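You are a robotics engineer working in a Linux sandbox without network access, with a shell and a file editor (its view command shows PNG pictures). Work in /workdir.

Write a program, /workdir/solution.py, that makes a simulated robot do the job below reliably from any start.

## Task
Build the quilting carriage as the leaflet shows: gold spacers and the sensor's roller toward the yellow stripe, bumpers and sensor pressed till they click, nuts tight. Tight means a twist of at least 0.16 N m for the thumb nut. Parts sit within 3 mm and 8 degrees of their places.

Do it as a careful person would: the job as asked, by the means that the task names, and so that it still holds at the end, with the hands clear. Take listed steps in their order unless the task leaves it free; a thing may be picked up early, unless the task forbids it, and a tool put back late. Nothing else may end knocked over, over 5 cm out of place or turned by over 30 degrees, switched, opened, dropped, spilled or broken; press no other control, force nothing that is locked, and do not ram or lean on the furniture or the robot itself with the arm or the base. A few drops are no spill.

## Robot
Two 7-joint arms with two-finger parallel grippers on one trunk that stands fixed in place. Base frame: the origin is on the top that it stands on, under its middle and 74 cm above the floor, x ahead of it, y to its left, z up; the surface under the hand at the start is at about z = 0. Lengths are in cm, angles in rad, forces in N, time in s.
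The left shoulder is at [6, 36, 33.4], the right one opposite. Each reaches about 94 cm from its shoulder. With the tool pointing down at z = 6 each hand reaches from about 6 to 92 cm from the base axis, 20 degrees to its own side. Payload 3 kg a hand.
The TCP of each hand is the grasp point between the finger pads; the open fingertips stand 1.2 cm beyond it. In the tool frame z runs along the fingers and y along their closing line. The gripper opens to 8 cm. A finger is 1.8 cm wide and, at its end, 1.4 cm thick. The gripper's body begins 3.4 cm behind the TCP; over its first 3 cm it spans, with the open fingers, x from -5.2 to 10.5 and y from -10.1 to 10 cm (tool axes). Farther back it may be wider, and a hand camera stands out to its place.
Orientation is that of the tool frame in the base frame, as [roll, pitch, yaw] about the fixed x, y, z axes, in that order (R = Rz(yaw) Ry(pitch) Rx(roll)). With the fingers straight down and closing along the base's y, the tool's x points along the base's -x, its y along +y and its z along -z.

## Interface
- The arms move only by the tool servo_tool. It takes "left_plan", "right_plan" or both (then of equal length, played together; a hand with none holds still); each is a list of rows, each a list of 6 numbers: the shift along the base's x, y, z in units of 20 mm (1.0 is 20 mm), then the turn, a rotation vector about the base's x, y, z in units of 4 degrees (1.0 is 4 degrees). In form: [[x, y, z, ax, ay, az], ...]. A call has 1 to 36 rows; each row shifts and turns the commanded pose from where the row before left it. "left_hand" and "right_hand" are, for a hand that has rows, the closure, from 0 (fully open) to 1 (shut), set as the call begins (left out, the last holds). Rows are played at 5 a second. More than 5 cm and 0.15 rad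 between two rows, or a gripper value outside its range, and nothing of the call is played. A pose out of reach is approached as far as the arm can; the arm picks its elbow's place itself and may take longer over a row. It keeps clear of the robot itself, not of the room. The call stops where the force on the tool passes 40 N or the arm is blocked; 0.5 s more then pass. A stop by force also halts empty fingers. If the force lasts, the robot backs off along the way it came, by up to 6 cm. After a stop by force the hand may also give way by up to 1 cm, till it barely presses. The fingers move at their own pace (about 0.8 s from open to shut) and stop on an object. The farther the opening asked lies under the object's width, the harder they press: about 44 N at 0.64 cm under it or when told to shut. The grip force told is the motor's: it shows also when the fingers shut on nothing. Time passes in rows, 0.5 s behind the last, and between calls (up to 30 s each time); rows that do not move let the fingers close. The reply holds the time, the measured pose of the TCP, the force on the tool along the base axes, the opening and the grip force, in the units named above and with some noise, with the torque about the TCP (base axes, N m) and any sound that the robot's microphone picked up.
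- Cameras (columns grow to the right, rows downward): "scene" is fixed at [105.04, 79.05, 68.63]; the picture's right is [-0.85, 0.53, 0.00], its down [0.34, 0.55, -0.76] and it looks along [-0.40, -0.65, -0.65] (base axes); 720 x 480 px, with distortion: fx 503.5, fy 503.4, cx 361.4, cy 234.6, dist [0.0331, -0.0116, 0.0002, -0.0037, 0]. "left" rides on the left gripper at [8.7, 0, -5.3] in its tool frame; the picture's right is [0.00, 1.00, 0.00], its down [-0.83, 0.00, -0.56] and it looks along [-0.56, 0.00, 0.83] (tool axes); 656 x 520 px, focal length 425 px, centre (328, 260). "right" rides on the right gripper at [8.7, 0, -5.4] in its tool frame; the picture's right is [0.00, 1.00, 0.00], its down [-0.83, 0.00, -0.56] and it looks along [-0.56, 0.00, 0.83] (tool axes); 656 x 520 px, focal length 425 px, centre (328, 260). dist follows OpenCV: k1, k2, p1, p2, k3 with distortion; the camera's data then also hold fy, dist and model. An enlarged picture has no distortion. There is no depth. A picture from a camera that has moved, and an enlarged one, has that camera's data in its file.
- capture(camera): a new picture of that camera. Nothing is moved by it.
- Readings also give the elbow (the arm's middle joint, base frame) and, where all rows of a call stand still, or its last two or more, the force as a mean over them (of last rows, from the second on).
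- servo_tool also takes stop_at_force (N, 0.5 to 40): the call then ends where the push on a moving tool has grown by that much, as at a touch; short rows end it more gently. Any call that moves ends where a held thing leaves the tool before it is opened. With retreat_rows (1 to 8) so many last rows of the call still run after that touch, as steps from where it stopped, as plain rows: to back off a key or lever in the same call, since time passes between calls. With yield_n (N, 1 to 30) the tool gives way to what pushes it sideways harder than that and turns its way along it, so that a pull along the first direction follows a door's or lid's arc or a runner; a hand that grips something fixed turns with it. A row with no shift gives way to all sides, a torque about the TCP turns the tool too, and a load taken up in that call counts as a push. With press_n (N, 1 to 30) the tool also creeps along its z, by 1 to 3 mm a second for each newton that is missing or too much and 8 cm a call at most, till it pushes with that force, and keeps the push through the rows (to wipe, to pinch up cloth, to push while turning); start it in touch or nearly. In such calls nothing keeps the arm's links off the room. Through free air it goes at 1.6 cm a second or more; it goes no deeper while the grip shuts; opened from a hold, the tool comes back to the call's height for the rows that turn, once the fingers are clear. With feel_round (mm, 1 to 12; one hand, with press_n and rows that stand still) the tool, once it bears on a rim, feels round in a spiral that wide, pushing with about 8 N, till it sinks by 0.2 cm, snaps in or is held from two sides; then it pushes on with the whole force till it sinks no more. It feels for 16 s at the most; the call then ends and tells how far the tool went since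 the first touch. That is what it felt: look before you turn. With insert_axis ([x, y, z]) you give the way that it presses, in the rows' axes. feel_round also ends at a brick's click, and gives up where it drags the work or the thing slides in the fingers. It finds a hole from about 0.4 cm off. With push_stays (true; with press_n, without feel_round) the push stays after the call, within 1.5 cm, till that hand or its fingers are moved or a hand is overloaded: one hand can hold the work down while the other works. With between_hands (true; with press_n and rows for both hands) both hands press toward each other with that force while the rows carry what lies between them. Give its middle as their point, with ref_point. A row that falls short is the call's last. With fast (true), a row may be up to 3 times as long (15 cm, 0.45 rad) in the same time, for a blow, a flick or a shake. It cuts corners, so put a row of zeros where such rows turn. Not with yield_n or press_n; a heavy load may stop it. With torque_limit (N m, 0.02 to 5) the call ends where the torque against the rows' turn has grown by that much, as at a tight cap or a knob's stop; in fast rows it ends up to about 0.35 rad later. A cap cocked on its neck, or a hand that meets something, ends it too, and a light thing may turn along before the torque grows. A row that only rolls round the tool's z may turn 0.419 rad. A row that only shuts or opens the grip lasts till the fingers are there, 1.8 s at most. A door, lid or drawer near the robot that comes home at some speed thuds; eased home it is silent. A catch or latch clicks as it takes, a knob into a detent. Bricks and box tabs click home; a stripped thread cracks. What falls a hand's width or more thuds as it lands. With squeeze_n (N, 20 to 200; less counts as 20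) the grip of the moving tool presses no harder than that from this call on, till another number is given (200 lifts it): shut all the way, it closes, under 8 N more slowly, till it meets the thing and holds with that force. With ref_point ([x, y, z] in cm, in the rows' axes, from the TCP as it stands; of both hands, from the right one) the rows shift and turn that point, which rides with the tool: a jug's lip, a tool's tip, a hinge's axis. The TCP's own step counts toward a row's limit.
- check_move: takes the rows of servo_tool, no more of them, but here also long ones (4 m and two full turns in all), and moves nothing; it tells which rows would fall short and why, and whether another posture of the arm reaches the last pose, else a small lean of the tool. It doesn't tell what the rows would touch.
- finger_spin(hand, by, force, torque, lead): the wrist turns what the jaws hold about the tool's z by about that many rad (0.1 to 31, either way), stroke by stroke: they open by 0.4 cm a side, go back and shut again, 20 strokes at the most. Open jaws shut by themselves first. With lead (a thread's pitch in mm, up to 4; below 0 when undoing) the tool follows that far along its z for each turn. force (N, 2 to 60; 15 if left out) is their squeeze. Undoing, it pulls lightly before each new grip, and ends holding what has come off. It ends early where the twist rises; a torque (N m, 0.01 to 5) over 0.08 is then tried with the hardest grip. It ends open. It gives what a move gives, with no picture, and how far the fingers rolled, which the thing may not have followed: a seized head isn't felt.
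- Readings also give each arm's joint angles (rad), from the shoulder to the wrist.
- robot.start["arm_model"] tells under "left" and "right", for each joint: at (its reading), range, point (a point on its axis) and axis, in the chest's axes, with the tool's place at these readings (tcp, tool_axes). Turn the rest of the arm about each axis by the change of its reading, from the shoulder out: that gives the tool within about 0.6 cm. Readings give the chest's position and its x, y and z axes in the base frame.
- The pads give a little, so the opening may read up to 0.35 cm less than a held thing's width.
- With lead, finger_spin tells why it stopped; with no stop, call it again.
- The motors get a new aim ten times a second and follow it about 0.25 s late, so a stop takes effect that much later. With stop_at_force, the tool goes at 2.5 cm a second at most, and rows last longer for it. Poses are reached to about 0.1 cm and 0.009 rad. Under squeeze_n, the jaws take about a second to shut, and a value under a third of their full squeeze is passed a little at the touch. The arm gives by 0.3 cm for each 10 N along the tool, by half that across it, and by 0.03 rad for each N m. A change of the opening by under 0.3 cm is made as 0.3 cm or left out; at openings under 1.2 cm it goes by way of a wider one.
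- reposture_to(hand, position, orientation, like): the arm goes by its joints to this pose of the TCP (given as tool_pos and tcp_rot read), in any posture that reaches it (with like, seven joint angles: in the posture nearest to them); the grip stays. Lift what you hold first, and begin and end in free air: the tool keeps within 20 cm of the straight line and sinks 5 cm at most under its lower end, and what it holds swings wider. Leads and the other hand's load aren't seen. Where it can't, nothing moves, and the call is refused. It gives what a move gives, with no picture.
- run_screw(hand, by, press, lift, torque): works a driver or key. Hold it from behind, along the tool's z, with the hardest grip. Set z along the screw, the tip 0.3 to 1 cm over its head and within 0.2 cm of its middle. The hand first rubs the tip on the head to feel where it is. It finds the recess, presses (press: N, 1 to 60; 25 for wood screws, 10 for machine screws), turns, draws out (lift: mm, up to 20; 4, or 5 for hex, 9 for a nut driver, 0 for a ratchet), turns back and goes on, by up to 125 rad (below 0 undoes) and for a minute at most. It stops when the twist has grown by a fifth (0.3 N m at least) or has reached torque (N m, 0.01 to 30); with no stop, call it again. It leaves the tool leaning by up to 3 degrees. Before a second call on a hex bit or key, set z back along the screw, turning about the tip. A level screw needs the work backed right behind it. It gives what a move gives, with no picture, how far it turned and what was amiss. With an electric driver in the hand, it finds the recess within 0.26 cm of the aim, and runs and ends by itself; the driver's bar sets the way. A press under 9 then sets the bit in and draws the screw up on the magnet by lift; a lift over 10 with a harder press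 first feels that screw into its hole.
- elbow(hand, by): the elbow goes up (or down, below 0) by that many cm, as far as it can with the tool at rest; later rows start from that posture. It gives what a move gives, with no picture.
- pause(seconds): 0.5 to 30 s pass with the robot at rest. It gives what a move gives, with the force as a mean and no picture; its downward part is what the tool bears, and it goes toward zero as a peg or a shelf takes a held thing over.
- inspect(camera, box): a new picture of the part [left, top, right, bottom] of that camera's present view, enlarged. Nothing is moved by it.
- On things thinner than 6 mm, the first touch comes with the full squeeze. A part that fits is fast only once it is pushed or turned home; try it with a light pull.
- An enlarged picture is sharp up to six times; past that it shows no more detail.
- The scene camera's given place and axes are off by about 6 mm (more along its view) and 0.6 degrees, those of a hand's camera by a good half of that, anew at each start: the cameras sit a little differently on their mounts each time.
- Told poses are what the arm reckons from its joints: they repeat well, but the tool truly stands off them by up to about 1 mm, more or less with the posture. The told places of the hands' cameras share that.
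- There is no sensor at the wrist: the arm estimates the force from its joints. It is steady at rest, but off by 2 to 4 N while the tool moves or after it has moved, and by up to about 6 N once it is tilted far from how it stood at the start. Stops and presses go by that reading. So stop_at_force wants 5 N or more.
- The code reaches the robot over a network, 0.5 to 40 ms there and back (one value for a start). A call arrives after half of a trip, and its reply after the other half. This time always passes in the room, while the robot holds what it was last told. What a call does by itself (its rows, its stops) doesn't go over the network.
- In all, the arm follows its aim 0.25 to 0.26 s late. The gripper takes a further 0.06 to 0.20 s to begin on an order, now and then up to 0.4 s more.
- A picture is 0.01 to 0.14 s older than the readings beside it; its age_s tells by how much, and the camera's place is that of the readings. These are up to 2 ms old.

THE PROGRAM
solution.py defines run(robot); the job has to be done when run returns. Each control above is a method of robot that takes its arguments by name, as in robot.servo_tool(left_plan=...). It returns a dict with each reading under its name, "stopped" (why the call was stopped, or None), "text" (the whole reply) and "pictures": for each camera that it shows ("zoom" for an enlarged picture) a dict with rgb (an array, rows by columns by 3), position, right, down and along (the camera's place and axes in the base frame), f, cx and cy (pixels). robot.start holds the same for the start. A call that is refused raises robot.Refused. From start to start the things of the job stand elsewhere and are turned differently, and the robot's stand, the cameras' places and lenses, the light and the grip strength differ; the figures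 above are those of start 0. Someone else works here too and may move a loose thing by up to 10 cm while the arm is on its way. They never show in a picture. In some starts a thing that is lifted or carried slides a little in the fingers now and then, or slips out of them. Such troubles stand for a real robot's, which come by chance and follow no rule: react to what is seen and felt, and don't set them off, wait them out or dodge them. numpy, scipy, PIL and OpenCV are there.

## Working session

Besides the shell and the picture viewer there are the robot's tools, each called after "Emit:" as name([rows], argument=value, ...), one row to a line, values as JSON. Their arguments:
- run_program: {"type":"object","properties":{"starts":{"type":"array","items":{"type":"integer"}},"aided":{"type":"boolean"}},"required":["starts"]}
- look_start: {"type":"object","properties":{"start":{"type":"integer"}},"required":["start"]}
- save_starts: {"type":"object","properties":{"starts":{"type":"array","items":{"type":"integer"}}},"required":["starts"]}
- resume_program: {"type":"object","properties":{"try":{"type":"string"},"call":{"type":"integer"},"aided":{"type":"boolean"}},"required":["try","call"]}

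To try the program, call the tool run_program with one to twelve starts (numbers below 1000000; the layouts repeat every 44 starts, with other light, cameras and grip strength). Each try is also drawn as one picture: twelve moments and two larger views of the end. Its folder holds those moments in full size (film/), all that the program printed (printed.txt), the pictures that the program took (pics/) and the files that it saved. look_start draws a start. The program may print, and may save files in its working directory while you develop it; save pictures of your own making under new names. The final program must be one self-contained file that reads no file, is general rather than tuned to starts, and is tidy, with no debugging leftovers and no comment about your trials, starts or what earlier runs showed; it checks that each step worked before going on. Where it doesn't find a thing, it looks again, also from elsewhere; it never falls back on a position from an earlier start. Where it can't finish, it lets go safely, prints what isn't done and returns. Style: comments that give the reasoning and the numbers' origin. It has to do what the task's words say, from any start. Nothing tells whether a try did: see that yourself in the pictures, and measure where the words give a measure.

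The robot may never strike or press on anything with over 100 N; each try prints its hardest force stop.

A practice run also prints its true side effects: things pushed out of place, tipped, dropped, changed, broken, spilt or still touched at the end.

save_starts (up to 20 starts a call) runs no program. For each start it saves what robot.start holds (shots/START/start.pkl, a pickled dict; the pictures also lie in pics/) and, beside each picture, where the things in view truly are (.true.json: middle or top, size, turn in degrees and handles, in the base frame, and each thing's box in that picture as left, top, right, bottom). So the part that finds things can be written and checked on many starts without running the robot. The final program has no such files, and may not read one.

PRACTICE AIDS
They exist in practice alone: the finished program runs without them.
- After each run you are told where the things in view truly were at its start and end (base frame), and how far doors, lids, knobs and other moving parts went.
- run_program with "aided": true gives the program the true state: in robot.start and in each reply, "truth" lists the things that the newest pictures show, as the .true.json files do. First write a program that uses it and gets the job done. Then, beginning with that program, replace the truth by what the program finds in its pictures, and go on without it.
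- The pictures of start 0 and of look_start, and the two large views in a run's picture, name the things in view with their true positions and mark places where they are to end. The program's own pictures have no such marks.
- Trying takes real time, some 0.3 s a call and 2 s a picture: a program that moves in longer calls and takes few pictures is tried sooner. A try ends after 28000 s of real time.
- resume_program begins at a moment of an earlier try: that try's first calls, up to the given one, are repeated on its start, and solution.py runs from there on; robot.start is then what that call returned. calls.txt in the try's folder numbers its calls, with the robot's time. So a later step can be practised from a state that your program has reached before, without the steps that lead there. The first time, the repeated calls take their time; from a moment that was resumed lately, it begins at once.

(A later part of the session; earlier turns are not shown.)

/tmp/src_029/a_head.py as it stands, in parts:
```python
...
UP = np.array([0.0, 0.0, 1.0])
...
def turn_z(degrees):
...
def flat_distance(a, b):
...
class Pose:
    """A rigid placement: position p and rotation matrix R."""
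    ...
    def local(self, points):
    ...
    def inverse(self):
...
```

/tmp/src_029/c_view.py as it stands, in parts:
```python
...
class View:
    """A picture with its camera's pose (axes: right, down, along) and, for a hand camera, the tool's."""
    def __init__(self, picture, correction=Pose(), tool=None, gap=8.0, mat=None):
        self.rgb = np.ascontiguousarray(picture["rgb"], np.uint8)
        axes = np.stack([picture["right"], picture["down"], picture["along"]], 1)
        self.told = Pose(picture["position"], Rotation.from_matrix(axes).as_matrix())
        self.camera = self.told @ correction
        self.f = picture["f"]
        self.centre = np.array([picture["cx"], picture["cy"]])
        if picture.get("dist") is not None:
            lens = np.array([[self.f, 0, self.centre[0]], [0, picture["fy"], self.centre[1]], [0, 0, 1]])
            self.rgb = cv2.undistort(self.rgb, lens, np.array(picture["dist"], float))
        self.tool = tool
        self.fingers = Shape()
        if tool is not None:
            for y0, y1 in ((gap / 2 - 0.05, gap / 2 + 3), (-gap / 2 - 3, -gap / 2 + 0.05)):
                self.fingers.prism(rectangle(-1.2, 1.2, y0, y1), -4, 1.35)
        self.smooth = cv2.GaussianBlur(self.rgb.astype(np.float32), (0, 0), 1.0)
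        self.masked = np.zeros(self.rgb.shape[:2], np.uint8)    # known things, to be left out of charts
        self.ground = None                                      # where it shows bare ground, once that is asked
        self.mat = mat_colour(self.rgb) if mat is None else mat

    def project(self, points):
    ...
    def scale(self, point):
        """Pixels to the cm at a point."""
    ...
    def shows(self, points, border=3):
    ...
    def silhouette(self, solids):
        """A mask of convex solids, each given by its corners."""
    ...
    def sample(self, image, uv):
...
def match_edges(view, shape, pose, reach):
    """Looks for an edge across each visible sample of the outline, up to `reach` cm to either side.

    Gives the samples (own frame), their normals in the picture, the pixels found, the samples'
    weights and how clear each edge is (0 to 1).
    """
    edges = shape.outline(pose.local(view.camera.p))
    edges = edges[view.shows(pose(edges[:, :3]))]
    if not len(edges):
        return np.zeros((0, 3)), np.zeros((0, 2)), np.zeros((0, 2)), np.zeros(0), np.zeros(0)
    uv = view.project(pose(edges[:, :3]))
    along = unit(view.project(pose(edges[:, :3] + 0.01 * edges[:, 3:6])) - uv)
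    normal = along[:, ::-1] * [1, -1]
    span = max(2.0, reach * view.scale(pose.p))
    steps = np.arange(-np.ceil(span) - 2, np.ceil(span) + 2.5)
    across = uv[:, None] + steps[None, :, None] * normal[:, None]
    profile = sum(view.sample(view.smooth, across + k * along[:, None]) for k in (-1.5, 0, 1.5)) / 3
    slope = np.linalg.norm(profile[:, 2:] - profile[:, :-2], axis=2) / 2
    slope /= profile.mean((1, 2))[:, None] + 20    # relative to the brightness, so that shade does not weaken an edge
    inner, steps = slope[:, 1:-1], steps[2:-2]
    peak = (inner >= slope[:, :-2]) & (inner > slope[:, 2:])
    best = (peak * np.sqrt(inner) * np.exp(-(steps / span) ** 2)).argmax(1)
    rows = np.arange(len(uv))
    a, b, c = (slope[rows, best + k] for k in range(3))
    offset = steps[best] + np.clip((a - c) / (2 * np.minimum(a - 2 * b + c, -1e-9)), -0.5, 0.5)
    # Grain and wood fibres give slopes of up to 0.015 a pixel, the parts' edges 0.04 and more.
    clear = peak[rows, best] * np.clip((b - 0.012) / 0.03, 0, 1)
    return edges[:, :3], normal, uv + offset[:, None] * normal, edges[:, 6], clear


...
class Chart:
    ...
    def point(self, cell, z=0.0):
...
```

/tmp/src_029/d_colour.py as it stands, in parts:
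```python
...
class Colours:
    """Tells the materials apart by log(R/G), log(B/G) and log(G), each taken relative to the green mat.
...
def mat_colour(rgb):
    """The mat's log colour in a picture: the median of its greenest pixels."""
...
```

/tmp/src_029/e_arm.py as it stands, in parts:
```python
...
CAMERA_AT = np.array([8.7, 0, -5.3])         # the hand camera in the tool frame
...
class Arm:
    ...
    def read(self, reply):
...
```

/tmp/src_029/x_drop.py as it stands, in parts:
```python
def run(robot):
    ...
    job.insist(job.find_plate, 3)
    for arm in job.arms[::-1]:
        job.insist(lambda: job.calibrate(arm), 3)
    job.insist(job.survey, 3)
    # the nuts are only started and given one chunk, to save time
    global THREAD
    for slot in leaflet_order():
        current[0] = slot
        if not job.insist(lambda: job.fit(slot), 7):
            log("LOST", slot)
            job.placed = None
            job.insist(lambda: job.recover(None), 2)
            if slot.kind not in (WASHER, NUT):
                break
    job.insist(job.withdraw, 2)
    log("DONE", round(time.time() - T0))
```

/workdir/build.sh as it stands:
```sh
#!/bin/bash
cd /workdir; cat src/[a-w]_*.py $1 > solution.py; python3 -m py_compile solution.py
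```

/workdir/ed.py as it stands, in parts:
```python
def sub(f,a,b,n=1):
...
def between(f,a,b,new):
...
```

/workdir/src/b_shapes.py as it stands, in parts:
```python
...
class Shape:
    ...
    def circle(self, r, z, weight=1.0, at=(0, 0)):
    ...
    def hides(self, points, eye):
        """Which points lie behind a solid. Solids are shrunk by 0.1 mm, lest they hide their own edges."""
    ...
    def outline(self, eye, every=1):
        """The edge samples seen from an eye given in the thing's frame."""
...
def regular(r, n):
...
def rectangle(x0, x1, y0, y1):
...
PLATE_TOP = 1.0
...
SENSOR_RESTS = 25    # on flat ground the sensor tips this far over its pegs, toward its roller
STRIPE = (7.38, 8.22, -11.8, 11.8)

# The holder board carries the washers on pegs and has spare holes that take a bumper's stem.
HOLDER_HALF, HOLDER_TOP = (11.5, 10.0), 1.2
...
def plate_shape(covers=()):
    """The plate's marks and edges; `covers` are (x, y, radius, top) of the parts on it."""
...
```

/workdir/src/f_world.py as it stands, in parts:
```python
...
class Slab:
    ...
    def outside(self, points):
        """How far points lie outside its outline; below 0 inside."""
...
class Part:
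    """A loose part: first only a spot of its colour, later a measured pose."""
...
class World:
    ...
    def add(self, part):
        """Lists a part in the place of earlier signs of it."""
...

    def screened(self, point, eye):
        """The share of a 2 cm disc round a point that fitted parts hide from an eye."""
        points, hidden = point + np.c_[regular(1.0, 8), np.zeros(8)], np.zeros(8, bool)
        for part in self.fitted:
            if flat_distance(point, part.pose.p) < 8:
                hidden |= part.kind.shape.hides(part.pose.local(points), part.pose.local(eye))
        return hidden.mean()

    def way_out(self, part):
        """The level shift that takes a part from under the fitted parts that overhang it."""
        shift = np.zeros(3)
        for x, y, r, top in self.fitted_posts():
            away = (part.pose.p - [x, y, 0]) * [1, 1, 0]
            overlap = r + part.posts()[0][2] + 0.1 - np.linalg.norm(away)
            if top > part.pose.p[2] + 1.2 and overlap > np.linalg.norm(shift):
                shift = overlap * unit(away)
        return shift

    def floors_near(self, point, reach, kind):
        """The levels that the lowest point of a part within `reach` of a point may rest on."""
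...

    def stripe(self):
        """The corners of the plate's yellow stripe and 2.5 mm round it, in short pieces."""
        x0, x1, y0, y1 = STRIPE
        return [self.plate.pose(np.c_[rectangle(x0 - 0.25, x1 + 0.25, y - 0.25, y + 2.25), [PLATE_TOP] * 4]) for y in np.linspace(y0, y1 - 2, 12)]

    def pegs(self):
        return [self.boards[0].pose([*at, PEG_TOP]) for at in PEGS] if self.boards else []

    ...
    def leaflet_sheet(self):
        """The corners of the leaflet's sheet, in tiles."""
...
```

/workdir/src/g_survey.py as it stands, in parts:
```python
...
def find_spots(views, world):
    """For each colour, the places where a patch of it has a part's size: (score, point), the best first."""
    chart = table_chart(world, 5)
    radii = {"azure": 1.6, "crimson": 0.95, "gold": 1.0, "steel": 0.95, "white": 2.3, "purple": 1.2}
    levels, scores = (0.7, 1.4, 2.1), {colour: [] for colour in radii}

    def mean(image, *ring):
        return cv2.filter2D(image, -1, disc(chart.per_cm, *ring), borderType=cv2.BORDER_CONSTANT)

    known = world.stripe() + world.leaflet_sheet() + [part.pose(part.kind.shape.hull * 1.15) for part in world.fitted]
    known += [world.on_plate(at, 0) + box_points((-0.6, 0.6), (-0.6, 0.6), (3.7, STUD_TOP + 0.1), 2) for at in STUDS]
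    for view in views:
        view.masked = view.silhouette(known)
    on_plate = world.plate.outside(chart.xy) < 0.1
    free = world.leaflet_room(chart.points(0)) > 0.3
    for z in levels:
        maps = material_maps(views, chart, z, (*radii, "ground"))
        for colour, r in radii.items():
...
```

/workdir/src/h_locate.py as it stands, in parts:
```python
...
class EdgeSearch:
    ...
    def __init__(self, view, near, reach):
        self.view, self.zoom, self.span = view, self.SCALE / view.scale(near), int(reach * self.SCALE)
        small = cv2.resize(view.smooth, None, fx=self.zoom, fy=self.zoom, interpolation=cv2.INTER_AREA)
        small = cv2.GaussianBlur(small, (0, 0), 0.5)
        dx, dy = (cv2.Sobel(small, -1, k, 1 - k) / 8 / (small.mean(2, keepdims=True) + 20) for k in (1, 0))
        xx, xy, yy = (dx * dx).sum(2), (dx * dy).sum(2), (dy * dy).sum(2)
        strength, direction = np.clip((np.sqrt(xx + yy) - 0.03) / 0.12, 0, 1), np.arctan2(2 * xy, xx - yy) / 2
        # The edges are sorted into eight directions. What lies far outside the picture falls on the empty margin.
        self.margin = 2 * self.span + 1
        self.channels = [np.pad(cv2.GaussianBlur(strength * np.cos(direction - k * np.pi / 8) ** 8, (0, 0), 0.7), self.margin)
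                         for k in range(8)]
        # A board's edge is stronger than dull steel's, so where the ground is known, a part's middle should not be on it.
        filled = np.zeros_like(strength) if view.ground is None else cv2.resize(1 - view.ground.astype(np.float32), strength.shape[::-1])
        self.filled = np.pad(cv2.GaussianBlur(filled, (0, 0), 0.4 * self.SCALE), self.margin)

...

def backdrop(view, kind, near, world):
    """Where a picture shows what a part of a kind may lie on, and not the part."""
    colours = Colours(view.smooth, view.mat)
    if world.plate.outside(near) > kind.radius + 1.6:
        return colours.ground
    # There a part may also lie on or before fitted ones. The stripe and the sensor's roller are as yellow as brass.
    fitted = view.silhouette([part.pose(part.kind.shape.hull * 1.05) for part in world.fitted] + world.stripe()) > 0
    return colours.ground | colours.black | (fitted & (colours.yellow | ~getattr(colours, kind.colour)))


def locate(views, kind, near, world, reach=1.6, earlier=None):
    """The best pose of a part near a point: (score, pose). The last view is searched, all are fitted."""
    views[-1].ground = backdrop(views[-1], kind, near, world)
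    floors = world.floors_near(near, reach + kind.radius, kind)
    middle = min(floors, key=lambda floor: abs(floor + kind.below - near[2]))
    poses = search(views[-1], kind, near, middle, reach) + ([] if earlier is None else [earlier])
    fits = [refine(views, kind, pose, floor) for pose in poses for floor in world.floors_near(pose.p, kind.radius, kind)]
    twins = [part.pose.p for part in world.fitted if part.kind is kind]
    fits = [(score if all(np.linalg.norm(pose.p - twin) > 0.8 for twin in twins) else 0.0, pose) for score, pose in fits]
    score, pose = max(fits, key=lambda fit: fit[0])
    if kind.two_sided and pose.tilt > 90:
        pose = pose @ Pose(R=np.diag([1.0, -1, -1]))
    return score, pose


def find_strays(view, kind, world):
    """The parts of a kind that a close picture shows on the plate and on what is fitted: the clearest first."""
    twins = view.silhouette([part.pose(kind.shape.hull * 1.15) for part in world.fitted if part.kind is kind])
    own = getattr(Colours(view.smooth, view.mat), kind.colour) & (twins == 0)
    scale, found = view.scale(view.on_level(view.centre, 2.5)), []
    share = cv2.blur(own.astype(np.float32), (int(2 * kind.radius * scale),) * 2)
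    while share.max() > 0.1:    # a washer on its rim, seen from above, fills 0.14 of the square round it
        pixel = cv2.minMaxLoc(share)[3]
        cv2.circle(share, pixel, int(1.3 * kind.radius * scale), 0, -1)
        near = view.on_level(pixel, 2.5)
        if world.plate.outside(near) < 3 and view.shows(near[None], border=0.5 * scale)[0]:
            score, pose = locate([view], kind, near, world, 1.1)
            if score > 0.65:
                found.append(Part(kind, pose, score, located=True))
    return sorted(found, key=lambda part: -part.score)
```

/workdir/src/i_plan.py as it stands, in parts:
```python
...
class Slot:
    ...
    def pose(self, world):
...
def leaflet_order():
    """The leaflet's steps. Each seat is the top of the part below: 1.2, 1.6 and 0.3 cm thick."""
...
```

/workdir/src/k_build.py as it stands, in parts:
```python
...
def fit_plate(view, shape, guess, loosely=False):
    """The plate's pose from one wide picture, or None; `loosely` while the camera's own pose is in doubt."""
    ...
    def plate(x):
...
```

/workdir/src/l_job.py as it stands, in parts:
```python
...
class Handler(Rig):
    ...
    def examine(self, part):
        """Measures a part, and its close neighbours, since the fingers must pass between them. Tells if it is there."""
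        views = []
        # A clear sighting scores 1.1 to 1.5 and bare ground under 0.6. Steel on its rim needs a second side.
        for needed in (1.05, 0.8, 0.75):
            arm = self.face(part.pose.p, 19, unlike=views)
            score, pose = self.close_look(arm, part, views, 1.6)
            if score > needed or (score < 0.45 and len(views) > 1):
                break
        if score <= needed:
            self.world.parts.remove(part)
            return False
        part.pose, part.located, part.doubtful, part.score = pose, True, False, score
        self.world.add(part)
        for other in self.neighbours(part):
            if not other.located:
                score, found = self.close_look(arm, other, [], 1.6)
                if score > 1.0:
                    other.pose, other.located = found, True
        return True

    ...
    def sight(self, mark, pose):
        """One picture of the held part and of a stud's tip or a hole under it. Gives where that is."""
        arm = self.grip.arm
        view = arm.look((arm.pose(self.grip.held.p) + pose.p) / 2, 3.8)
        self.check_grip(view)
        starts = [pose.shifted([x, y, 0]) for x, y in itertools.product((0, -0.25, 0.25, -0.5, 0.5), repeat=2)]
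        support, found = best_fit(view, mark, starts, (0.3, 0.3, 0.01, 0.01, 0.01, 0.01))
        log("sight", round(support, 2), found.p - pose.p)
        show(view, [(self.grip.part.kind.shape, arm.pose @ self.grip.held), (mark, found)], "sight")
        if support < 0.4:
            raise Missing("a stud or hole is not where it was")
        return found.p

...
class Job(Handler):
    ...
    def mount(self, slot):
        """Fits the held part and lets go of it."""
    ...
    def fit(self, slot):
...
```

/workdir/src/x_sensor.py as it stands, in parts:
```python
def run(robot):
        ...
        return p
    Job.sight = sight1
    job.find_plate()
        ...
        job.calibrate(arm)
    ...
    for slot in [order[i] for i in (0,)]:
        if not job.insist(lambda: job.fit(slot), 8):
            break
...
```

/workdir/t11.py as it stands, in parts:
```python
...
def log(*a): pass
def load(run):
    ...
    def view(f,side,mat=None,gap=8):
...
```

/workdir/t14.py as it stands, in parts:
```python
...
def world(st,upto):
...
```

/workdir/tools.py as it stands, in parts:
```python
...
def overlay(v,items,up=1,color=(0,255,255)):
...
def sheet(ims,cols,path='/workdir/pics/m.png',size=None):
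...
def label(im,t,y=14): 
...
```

```bash
cd /workdir && ./build.sh && cat > t15.py <<'E'
from t11 import *
def tops(run):
    d='/workdir/runs/'+run; L=open(d+'/log.txt').read().split('\n'); w,_=load(run)
    cal=[np.array(re.findall(r'-?\d+\.\d*',l.split(']')[0]),float) for l in L if l.startswith('calib')]; cal={'right':cal[0],'left':cal[1]}
    js=sorted(glob.glob(d+'/pics/*.json'),key=lambda f:int(os.path.basename(f).split('_')[0])); zs=[f for f in js if 'zoom' in f]
    mats={s:np.median([mat_colour(cv2.imread(f[:-4]+'png')[...,::-1]) for f in js[3:16] if s in f],0) for s in cal}
    order=leaflet_order(); done=[]; side='left'; gap=8; last=None; truth=None
    for i,l in enumerate(L):
        if re.match(r'   [lr] \d',l): side='left' if l[3]=='l' else 'right'; gap=float(l.split('gap')[1].split()[0])
        if l.startswith('plate'):
            x=np.array(re.findall(r'-?\d+\.\d*',l),float); w.plate.pose=Pose([x[1],x[2],0],turn_z(x[4]))
        if l.startswith('====='): slot=[s for s in order if str(s) in l][0]
        if l.startswith('TRUTH'): truth=l
        if l.startswith('VERIFY') and not any('TROUBLE' in x for x in L[i+1:i+4]): done.append(slot)
        if l.startswith('top'):
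            n=int(L[i+1].strip()[2:-1]); f=zs[n-1]; p=json.load(open(f)); p['rgb']=cv2.imread(f[:-4]+'png')[...,::-1]
            p['position']=np.array(p['position'])-cal[side][8]*UP
            v=View(p,Pose(cal[side][:3]),None,gap,mats[side]); mount=Pose(CAMERA_AT,np.array([[0,1,0],[-.827,0,-.562],[-.562,0,.827]]).T)
            v=View(p,Pose(cal[side][:3]),v.told@mount.inverse(),gap,mats[side])
            w.fitted=[Part(s.kind,s.pose(w),located=True) for s in done]
            yield n,v,w,slot.kind,truth
ims=[]
for arg in sys.argv[1:]:
    run,name,k0=arg.split(','); k=0
    for n,v,w,kind,truth in tops('029_start'+run):
        if name in kind.name:
            k+=1
            if int(k0)<k<=int(k0)+5:
                if k==int(k0)+1: print(run,truth[:200])
                t=time.time(); S=find_strays(v,kind,w)
                print('  ',n,[(round(float(p.score),2),w.plate.pose.local(p.pose.p).round(1).tolist(),round(p.pose.tilt)) for p in S],round(time.time()-t),flush=True)
                ims.append(label(overlay(v,[(kind.shape,p.pose) for p in S]),f'{run} {n}'))
sheet(ims[:20],5,size=(262,208))
E
python3 t15.py 29,wash,0 31,wash,0 22,wash,0 27,wash,5
```

```text
29 TRUTH [([3.0, 8.9, 1.2], 180), ([5.4, 7.4, 4.0], 0), ([-1.9, -7.5, 1.2], 0)]
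   84 [] 0
   85 [(1.03, [3.0, 9.2, 1.1], 0), (1.03, [3.0, 9.2, 1.1], 0), (1.03, [3.0, 9.2, 1.1], 0), (1.03, [3.0, 9.2, 1.1], 0), (0.66, [4.0, 9.4, 2.1], 90), (0.66, [5.1, 5.5, 4.9], 90), (0.65, [3.9, 9.3, 2.1], 90)] 10
   86 [(0.73, [3.6, -7.8, 2.1], 88), (0.7, [5.3, -7.4, 4.9], 39), (0.66, [3.5, -7.1, 2.1], 88), (0.66, [5.4, -9.5, 4.9], 89)] 10
   87 [(0.93, [-7.4, 2.1, 2.1], 86), (0.92, [-7.4, 2.1, 2.1], 86), (0.92, [-7.4, 2.1, 2.1], 86), (0.66, [-6.9, 9.5, 2.1], 90), (0.65, [-5.8, 5.6, 2.1], 90)] 11
   88 [(0.89, [-1.8, -7.1, 1.1], 0), (0.89, [-1.8, -7.1, 1.1], 0), (0.89, [-1.8, -7.1, 1.1], 0), (0.88, [-7.3, -2.8, 2.1], 86), (0.7, [-5.1, -9.5, 2.1], 90), (0.67, [-5.1, -9.5, 2.1], 90)] 10
31 TRUTH [([5.6, 7.6, 4.0], 0), ([2.2, 11.2, 2.0], 90), ([5.5, -7.5, 4.0], 0), ([-10.1, 6.2, 0.2], 0)]
   77 [(0.91, [3.7, 5.1, 4.8], 57), (0.85, [3.7, -4.9, 4.8], 57), (0.83, [3.4, -5.1, 4.8], 55)] 1
   78 [(1.08, [2.2, 11.2, 2.1], 90), (0.72, [3.6, 7.6, 2.1], 88), (0.7, [3.6, 7.7, 2.1], 88), (0.69, [5.1, 5.3, 2.1], 89), (0.66, [3.9, 6.5, 2.1], 89), (0.66, [5.0, 9.7, 2.1], 89)] 10
   79 [(0.73, [4.6, -9.3, 2.1], 90), (0.68, [4.9, -5.2, 2.1], 90), (0.68, [5.0, -9.6, 2.1], 89), (0.67, [4.9, -5.2, 2.1], 90)] 10
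   80 [(0.99, [-7.3, 2.5, 2.1], 84), (0.98, [-7.3, 2.4, 2.1], 84), (0.65, [-6.1, 9.7, 2.1], 89), (0.65, [-6.2, 5.4, 2.1], 88), (0.65, [-6.1, 9.7, 2.1], 89)] 10
   81 [(0.83, [-7.3, -2.8, 2.1], 86), (0.67, [-6.1, -5.3, 2.1], 90), (0.65, [-6.9, -5.7, 4.9], 90)] 9
22 TRUTH [([5.6, -7.5, 4.0], 180), ([5.6, 7.6, 4.0], 0), ([0.2, 0.2, 3.0], 0), ([-10.2, 17.6, 2.2], 0)]
   72 [(1.38, [-0.1, 0.0, 2.8], 0), (0.97, [-6.9, -1.6, 2.0], 61), (0.86, [-0.0, 0.1, 3.6], 50), (0.84, [3.3, -7.4, 2.1], 84), (0.83, [-0.1, 0.3, 3.4], 35), (0.73, [0.1, 0.3, 3.2], 23), (0.66, [0.1, -0.3, 1.9], 51)] 3
   73 [(0.71, [7.5, 6.0, 2.1], 88), (0.69, [4.3, 9.3, 4.9], 89), (0.66, [4.7, 9.6, 4.9], 89), (0.66, [5.5, 7.7, 4.9], 38), (0.65, [5.4, 9.9, 4.9], 85), (0.65, [4.6, 9.5, 4.9], 89)] 10
   74 [(0.76, [4.2, -5.8, 2.1], 89), (0.75, [5.5, -7.4, 4.9], 41), (0.71, [4.2, -5.8, 2.1], 88), (0.7, [3.9, -6.0, 2.1], 89), (0.68, [7.4, -9.0, 2.1], 87), (0.67, [5.8, -5.6, 2.1], 89)] 9
   75 [(0.96, [-7.0, 3.0, 2.1], 84), (0.91, [-7.0, 2.9, 2.1], 84), (0.75, [-5.4, 7.6, 5.0], 45), (0.7, [-7.0, 9.1, 2.1], 89), (0.7, [-7.3, 8.9, 2.1], 89), (0.67, [-3.3, 7.8, 4.9], 89), (0.67, [-3.3, 7.8, 4.9], 89), (0.67, [-3.3, 6.8, 2.1], 89), (0.67, [-3.4, 8.6, 4.9], 85), (0.65, [-5.7, 9.9, 4.9], 85)] 10
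   76 [(0.81, [-7.0, -2.7, 2.1], 85), (0.71, [-7.1, -6.0, 2.1], 89), (0.7, [-6.7, -5.7, 2.1], 89), (0.69, [-4.6, -5.9, 2.1], 89), (0.69, [-3.3, -7.2, 4.9], 89), (0.68, [-5.9, -5.3, 4.9], 89), (0.66, [-7.2, -6.0, 2.1], 89), (0.66, [-3.4, -8.0, 2.1], 89), (0.66, [-3.4, -7.7, 2.1], 89)] 10
27 TRUTH [([4.3, 9.0, 4.0], 0), ([4.9, 3.0, 2.0], 90), ([5.5, -7.5, 4.0], 0), ([-1.5, 10.1, 1.2], 0)]
   86 [] 0
   87 [(0.92, [4.3, 9.0, 4.2], 12), (0.9, [4.3, 9.0, 4.0], 0), (0.89, [4.3, 8.9, 4.4], 29), (0.88, [4.3, 8.9, 4.1], 11), (0.66, [3.9, 6.3, 2.1], 89)] 11
   88 [(0.71, [5.4, -7.6, 4.8], 33), (0.69, [5.9, -9.8, 2.1], 90), (0.68, [3.6, -8.2, 2.1], 88), (0.65, [4.0, -5.9, 2.1], 90)] 11
   89 [(1.0, [-7.3, 1.6, 2.1], 85), (0.98, [-7.3, 2.3, 2.1], 85), (0.66, [-7.0, 9.1, 2.1], 90), (0.65, [-5.8, 5.2, 4.9], 90)] 11
   90 [(0.94, [-7.4, -3.0, 2.1], 87), (0.92, [-7.4, -3.1, 2.1], 86), (0.67, [-5.0, -9.8, 2.1], 90), (0.67, [-5.2, -9.8, 2.1], 90)] 10
```

View /workdir/pics/m.png

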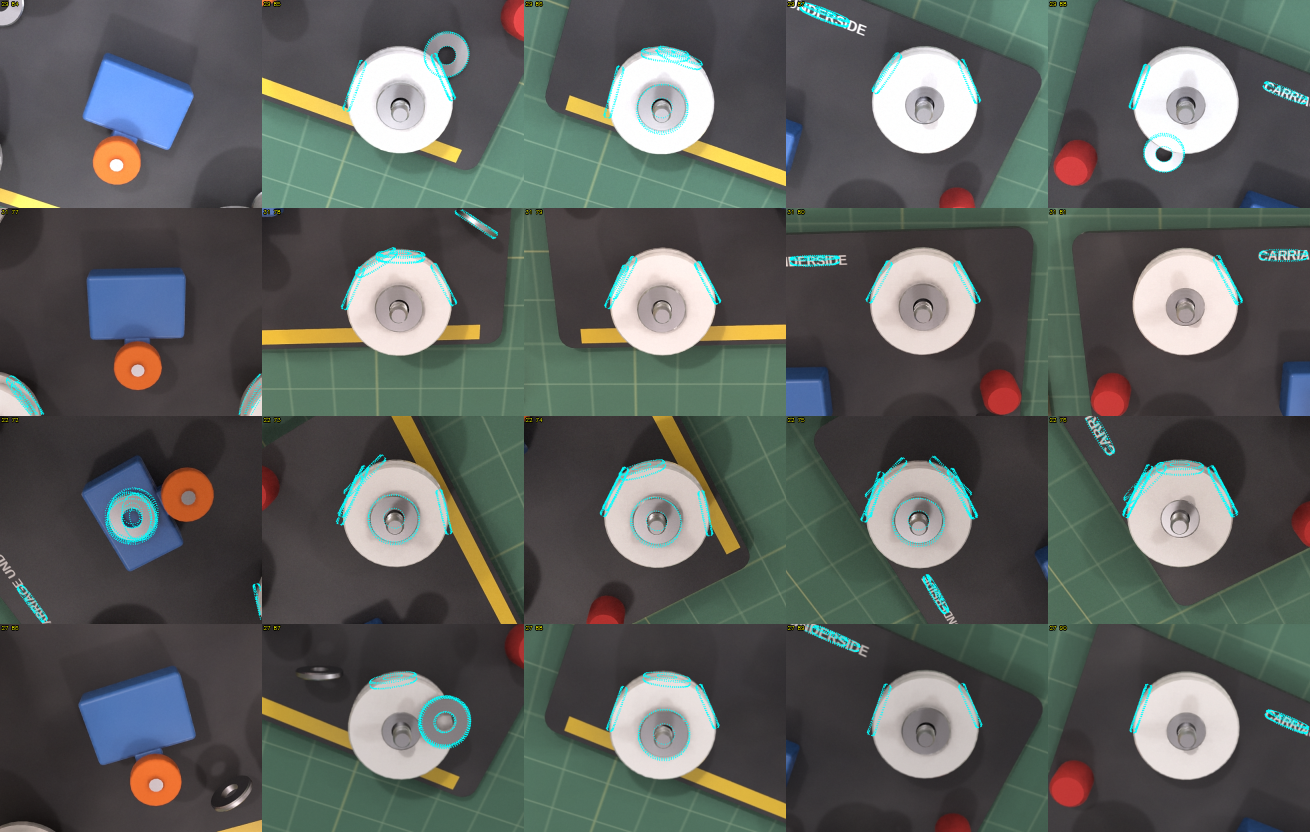

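```bash
cd /workdir && cat > /tmp/m.py <<'E'
import sys; sys.path.insert(0,'/workdir')
from t11 import *
for run in ('029_start29','029_start22','029_start31'):
    d='/workdir/runs/'+run; L=open(d+'/log.txt').read().split('\n')
    cal=[np.array(re.findall(r'-?\d+\.\d*',l.split(']')[0]),float) for l in L if l.startswith('calib')]
    js=sorted(glob.glob(d+'/pics/*.json'),key=lambda f:int(os.path.basename(f).split('_')[0]))
    f=js[4]; p=json.load(open(f)); p['rgb']=cv2.imread(f[:-4]+'png')[...,::-1]; v=View(p,Pose(cal[0][:3]))
    pose=fit_plate(v,plate_shape(),Pose([cal[0][6],cal[0][7],0],turn_z(cal[0][9])),True)
    xs=np.arange(-8.2,-5,0.05); ys=np.arange(-9,9,0.05); G=np.stack(np.meshgrid(xs,ys,indexing='ij'),-1); P=pose(np.dstack([G,np.ones(G.shape[:2])]))
    im=v.sample(v.rgb.astype(np.float32),v.project(P)).mean(2); m=im>1.8*np.median(im); m[:,np.abs(ys)>6.7]=False
    print(run,G[m].min(0),G[m].max(0), np.percentile(G[m],[1,99],axis=0).T)
E
python3 /tmp/m.py
```

```text
029_start29 [-8.2  -4.65] [-7.    3.85] [[-8.178 -7.   ]
 [-4.45   3.7  ]]
029_start22 [-8.2  -5.15] [-6.95  3.8 ] [[-8.15 -6.95]
 [-4.9   3.7 ]]
029_start31 [-8.2 -4.9] [-7.   3.8] [[-8.15 -7.  ]
 [-4.7   3.7 ]]
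```

```bash
cd /workdir && cat >> /tmp/m.py <<'E'
    xs=np.arange(-10,-4,0.025); ys=np.arange(-10,10,0.025); G=np.stack(np.meshgrid(xs,ys,indexing='ij'),-1); P=pose(np.dstack([G,np.ones(G.shape[:2])]))
    im=v.sample(v.rgb,v.project(P)); im[::40,:,0]=255; im[:,::40,0]=255; globals().setdefault('I',[]).append(im[::1])
cv2.imwrite('/workdir/pics/m.png',np.vstack(I)[...,::-1])
E
python3 /tmp/m.py >/dev/null
```

```text
(no output)
```

View /workdir/pics/m.png

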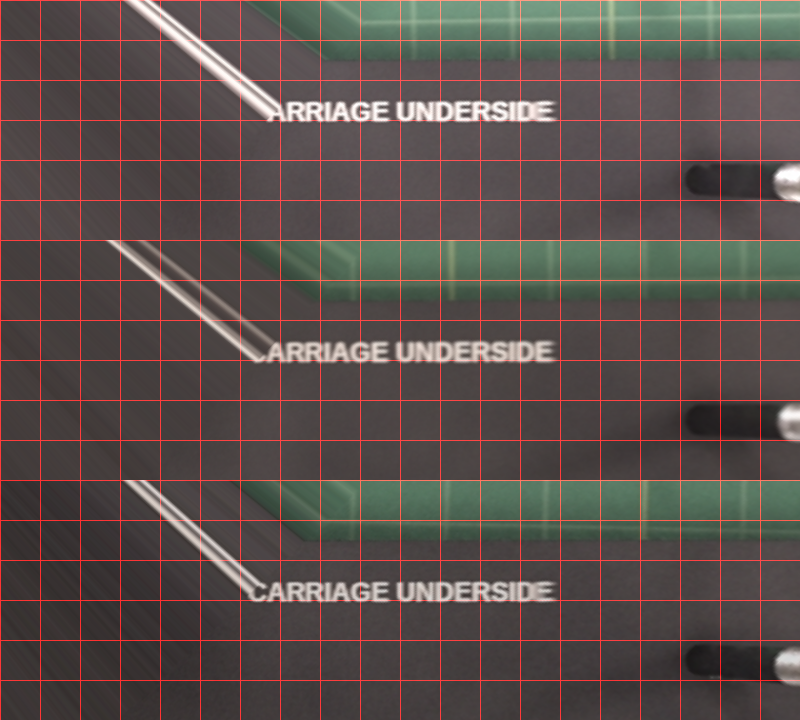

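```bash
cd /workdir && cat > /tmp/e4.py <<'E'
from ed import *
sub('b_shapes.py','STRIPE = (7.38, 8.22, -11.8, 11.8)\n','STRIPE = (7.38, 8.22, -11.8, 11.8)\nLETTERING = (-7.45, -6.95, -3.9, 3.9)\n')
between('f_world.py','    def screened(','    def way_out(','''    def hidden(self, points, eye):
        """Which points the fitted parts hide from an eye."""
        hidden = np.zeros(len(points), bool)
        for part in self.fitted:
            if flat_distance(points.T, part.pose.p).min() < 7:
                hidden |= part.kind.shape.hides(part.pose.local(points), part.pose.local(eye))
        return hidden

    def screened(self, point, eye):
        """The hidden share of a 2 cm disc round a point."""
        return self.hidden(point + np.c_[regular(1.0, 8), np.zeros(8)], eye).mean()

''')
between('f_world.py','    def stripe(','    def pegs(','''    def patch(self, box, margin):
        """The corners of a rectangle on the plate with a margin, in short pieces."""
        x0, x1, y0, y1 = np.add(box, (-margin, margin, -margin, margin))
        cuts = np.linspace(y0, y1, 12)
        return [self.plate.pose(np.c_[rectangle(x0, x1, a, b), [PLATE_TOP] * 4]) for a, b in zip(cuts, cuts[1:])]

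''')
sub('g_survey.py','known = world.stripe() + world.leaflet_sheet() + [part.pose(part.kind.shape.hull * 1.15) for part in world.fitted]','known = world.patch(STRIPE, 0.25) + world.patch(LETTERING, 0.1) + world.leaflet_sheet()\n    known += [part.pose(part.kind.shape.hull * 1.15) for part in world.fitted]')
between('h_locate.py','def backdrop(','    floors = world.floors_near(near','''def mark_known(view, kind, near, world):
    """Marks in a picture what a part of a kind may lie on, and the edges that other things account for."""
    colours = Colours(view.smooth, view.mat)
    view.ground = colours.ground
    if world.plate.outside(near) > kind.radius + 1.6:
        return
    # On the plate a part may also lie on or before fitted ones. The stripe and the sensor's roller are as yellow as brass.
    fitted = view.silhouette([part.pose(part.kind.shape.hull * 1.05) for part in world.fitted] + world.patch(STRIPE, 0.25)) > 0
    view.ground = colours.ground | colours.black | (fitted & (colours.yellow | ~getattr(colours, kind.colour)))
    view.masked = view.silhouette(world.patch(LETTERING, 0.1))
    for part in world.fitted:
        points = part.pose(part.kind.shape.outline(part.pose.local(view.camera.p))[:, :3])
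        for pixel in view.project(points[view.shows(points, border=-9) & ~world.hidden(points, view.camera.p)]):
            cv2.circle(view.masked, pixel.round().astype(int).tolist(), int(0.16 * view.scale(near)), 1, -1)


def locate(views, kind, near, world, reach=1.6, earlier=None):
    """The best pose of a part near a point: (score, pose). The last view is searched, all are fitted."""
    if views[-1].ground is None:
        mark_known(views[-1], kind, near, world)
''')
sub('h_locate.py','''        # The edges are sorted into eight''','''        strength *= 1 - cv2.resize(view.masked, strength.shape[::-1])
        # The edges are sorted into eight''')
sub('c_view.py','''    return edges[:, :3], normal, uv + offset[:, None] * normal, edges[:, 6], clear''','''    found = uv + offset[:, None] * normal
    known = view.sample(view.masked, found[None])[0] > 0    # another thing's edge tells nothing for this one, and little against it
    return edges[:, :3], normal, found, edges[:, 6] * np.where(known, 0.3, 1), clear * ~known''')
sub('c_view.py','# known things, to be left out of charts','# known things, left out of charts and fits')
sub('h_locate.py','''    twins = [part.pose.p for part in world.fitted if part.kind is kind]
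    fits = [(score if all(np.linalg.norm(pose.p - twin) > 0.8 for twin in twins) else 0.0, pose) for score, pose in fits]
''','')
E
python3 /tmp/e4.py; ./build.sh; grep -n "stripe()" src/[a-w]*.py; sed -i 's/S=find_strays(v,kind,w)/S=find_strays(v,kind,w); w.parts=[]; [w.add(p) for p in S[::-1]]; S=w.parts/' t15.py; python3 t15.py 29,wash,0 31,wash,0 22,wash,0 27,wash,5 | grep -v "\[\] "; python3 t15.py 19,nut,0 22,nut,5 29,nut,0 21,nut,0  | grep -v "\[\] "
```

```text
29 TRUTH [([3.0, 8.9, 1.2], 180), ([5.4, 7.4, 4.0], 0), ([-1.9, -7.5, 1.2], 0)]
   85 [(0.66, [4.7, 5.6, 4.9], 87), (1.09, [3.0, 9.2, 1.1], 0)] 11
   87 [(0.68, [-5.8, 5.6, 2.1], 87), (0.73, [-6.9, 9.5, 2.1], 90)] 10
   88 [(0.68, [-6.6, -9.3, 4.9], 86), (0.91, [-1.8, -7.1, 1.1], 0)] 9
31 TRUTH [([5.6, 7.6, 4.0], 0), ([2.2, 11.2, 2.0], 90), ([5.5, -7.5, 4.0], 0), ([-10.1, 6.2, 0.2], 0)]
   77 [(0.8, [4.2, 5.6, 4.3], 18)] 1
   78 [(1.08, [2.2, 11.2, 2.1], 90)] 13
22 TRUTH [([5.6, -7.5, 4.0], 180), ([5.6, 7.6, 4.0], 0), ([0.2, 0.2, 3.0], 0), ([-10.2, 17.6, 2.2], 0)]
   72 [(1.38, [-0.1, 0.0, 2.8], 0)] 3
27 TRUTH [([4.3, 9.0, 4.0], 0), ([4.9, 3.0, 2.0], 90), ([5.5, -7.5, 4.0], 0), ([-1.5, 10.1, 1.2], 0)]
   87 [(0.84, [4.3, 8.9, 4.5], 33)] 11
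19 TRUTH [([5.5, 7.5, 5.0], 0)]
22 TRUTH [([-5.5, 7.5, 5.7], 0), ([3.2, 0.0, 4.5], 0)]
   136 [(0.66, [3.2, -0.2, 2.4], 112)] 3
   137 [(0.8, [3.7, 0.4, 2.3], 91)] 0
29 TRUTH [([-5.5, 7.4, 5.7], 0), ([5.5, -7.6, 5.0], 0)]
   206 [(1.17, [-5.5, 2.3, 1.6], 180)] 2
   209 [(1.16, [-5.5, 2.3, 1.5], 180)] 2
21 TRUTH [([-2.0, 9.5, 1.8], 180), ([3.1, 3.7, 1.8], 180)]
   110 [(1.27, [3.2, 3.8, 1.5], 180)] 2
   111 [(1.29, [3.2, 3.6, 1.5], 180)] 2
   113 [(0.77, [1.6, 3.4, 2.3], 27), (1.1, [-1.9, 9.3, 1.5], 180)] 2
```

```bash
cd /workdir && cat > /tmp/e5.py <<'E'
from ed import *
sub('h_locate.py','''    score, pose = max(fits, key=lambda fit: fit[0])
''','''    buried = world.hidden(np.array([pose.p for _, pose in fits]), views[-1].camera.p)
    score, pose = max(((score - 0.4 * out_of_sight, pose) for (score, pose), out_of_sight in zip(fits, buried)), key=lambda fit: fit[0])
''')
sub('h_locate.py','if score > 0.65:','if score > 0.7:')
sub('h_locate.py',''' on what is fitted: the clearest first."""''',''' on what is fitted."""''')
sub('h_locate.py','    return sorted(found, key=lambda part: -part.score)','    return found')
sub('l_job.py','''            world.add(part)
        self.searched = kind
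''','''            world.add(part)
        for part in found:
            if part in world.parts:
                self.examine(part)
        self.searched = kind
''')
s=open('/workdir/src/x_drop.py').read().replace("job.fit(slot), 7)","job.fit(slot), 8)")
open('/workdir/src/x_drop.py','w').write(s)
E
python3 /tmp/e5.py; ./build.sh src/x_drop.py; python3 t15.py 29,wash,0 22,nut,5 21,nut,0 | grep -v "\[\] "; python3 t11.py 024_start9 024_start60 | tail
```

```text
29 TRUTH [([3.0, 8.9, 1.2], 180), ([5.4, 7.4, 4.0], 0), ([-1.9, -7.5, 1.2], 0)]
   85 [(1.09, [3.0, 9.2, 1.1], 0)] 10
   87 [(0.73, [-6.9, 9.5, 2.1], 90)] 11
   88 [(0.91, [-1.8, -7.1, 1.1], 0)] 10
22 TRUTH [([-5.5, 7.5, 5.7], 0), ([3.2, 0.0, 4.5], 0)]
   137 [(0.8, [3.7, 0.4, 2.3], 91)] 1
21 TRUTH [([-2.0, 9.5, 1.8], 180), ([3.1, 3.7, 1.8], 180)]
   110 [(1.27, [3.2, 3.8, 1.5], 180)] 2
   111 [(1.29, [3.2, 3.6, 1.5], 180)] 2
   113 [(0.77, [1.6, 3.4, 2.3], 27), (1.1, [-1.9, 9.3, 1.5], 180)] 2
024_start60 33 sensor was 0.96 [80.46 28.06  1.58] 20 1 now 0.83 [80.54 27.99  2.21] 43 0.5
024_start60 37 sensor was 1.26 [80.52 35.44  1.54] 28 1 now 0.88 [80.6  35.32  1.43] 152 0.6
024_start60 45 sensor was 1.23 [80.6  27.65  1.53] 27 1 now 0.97 [80.65 27.69  1.56] 20 0.7
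024_start60 49 sensor was 1.27 [80.42 27.4   1.54] 28 1 now 1.0 [80.52 27.44  1.56] 20 0.6
024_start60 53 sensor was 0.97 [80.47 27.67  1.58] 20 1 now 0.86 [80.6  27.41  1.46] 153 0.6
024_start60 60 sensor was 1.29 [82.41 33.64  1.56] 27 1 now 1.01 [82.49 33.72  1.58] 17 0.6
024_start60 62 sensor was 1.28 [80.45 27.39  1.54] 28 1 now 0.99 [80.53 27.45  1.57] 20 0.7
024_start60 64 sensor was 1.29 [82.54 33.43  1.53] 28 1 now 0.89 [82.61 33.32  1.46] 151 0.6
024_start60 70 sensor was 1.07 [80.99 25.5   1.58] 28 1 now 0.9 [81.33 25.48  1.59] 24 0.6
024_start60 73 sensor was 1.36 [83.13 33.37  1.54] 25 1 now 1.18 [83.17 33.53  1.54] 26 0.7
```

```bash
cd /workdir && sed 's#/workdir/src/#/tmp/src_029/#' tools.py > /tmp/tools.py && cp t11.py /tmp/t11.py && (cd /tmp && python3 t11.py 024_start60,37,45,53,64 ); python3 t11.py 024_start60,37,45,53,64
```

```text
024_start60 37 sensor was 1.26 [80.52 35.44  1.54] 28 1 now 0.88 [80.6  35.32  1.43] 152 0.7
024_start60 45 sensor was 1.23 [80.6  27.65  1.53] 27 1 now 0.97 [80.65 27.69  1.56] 20 0.7
024_start60 53 sensor was 0.97 [80.47 27.67  1.58] 20 1 now 0.86 [80.6  27.41  1.46] 153 0.6
024_start60 64 sensor was 1.29 [82.54 33.43  1.53] 28 1 now 0.89 [82.61 33.32  1.46] 151 0.7
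024_start60 37 sensor was 1.26 [80.52 35.44  1.54] 28 1 now 0.88 [80.6  35.32  1.43] 152 0.7
024_start60 45 sensor was 1.23 [80.6  27.65  1.53] 27 1 now 0.97 [80.65 27.69  1.56] 20 0.6
024_start60 53 sensor was 0.97 [80.47 27.67  1.58] 20 1 now 0.86 [80.6  27.41  1.46] 153 0.7
024_start60 64 sensor was 1.29 [82.54 33.43  1.53] 28 1 now 0.89 [82.61 33.32  1.46] 151 0.7
```

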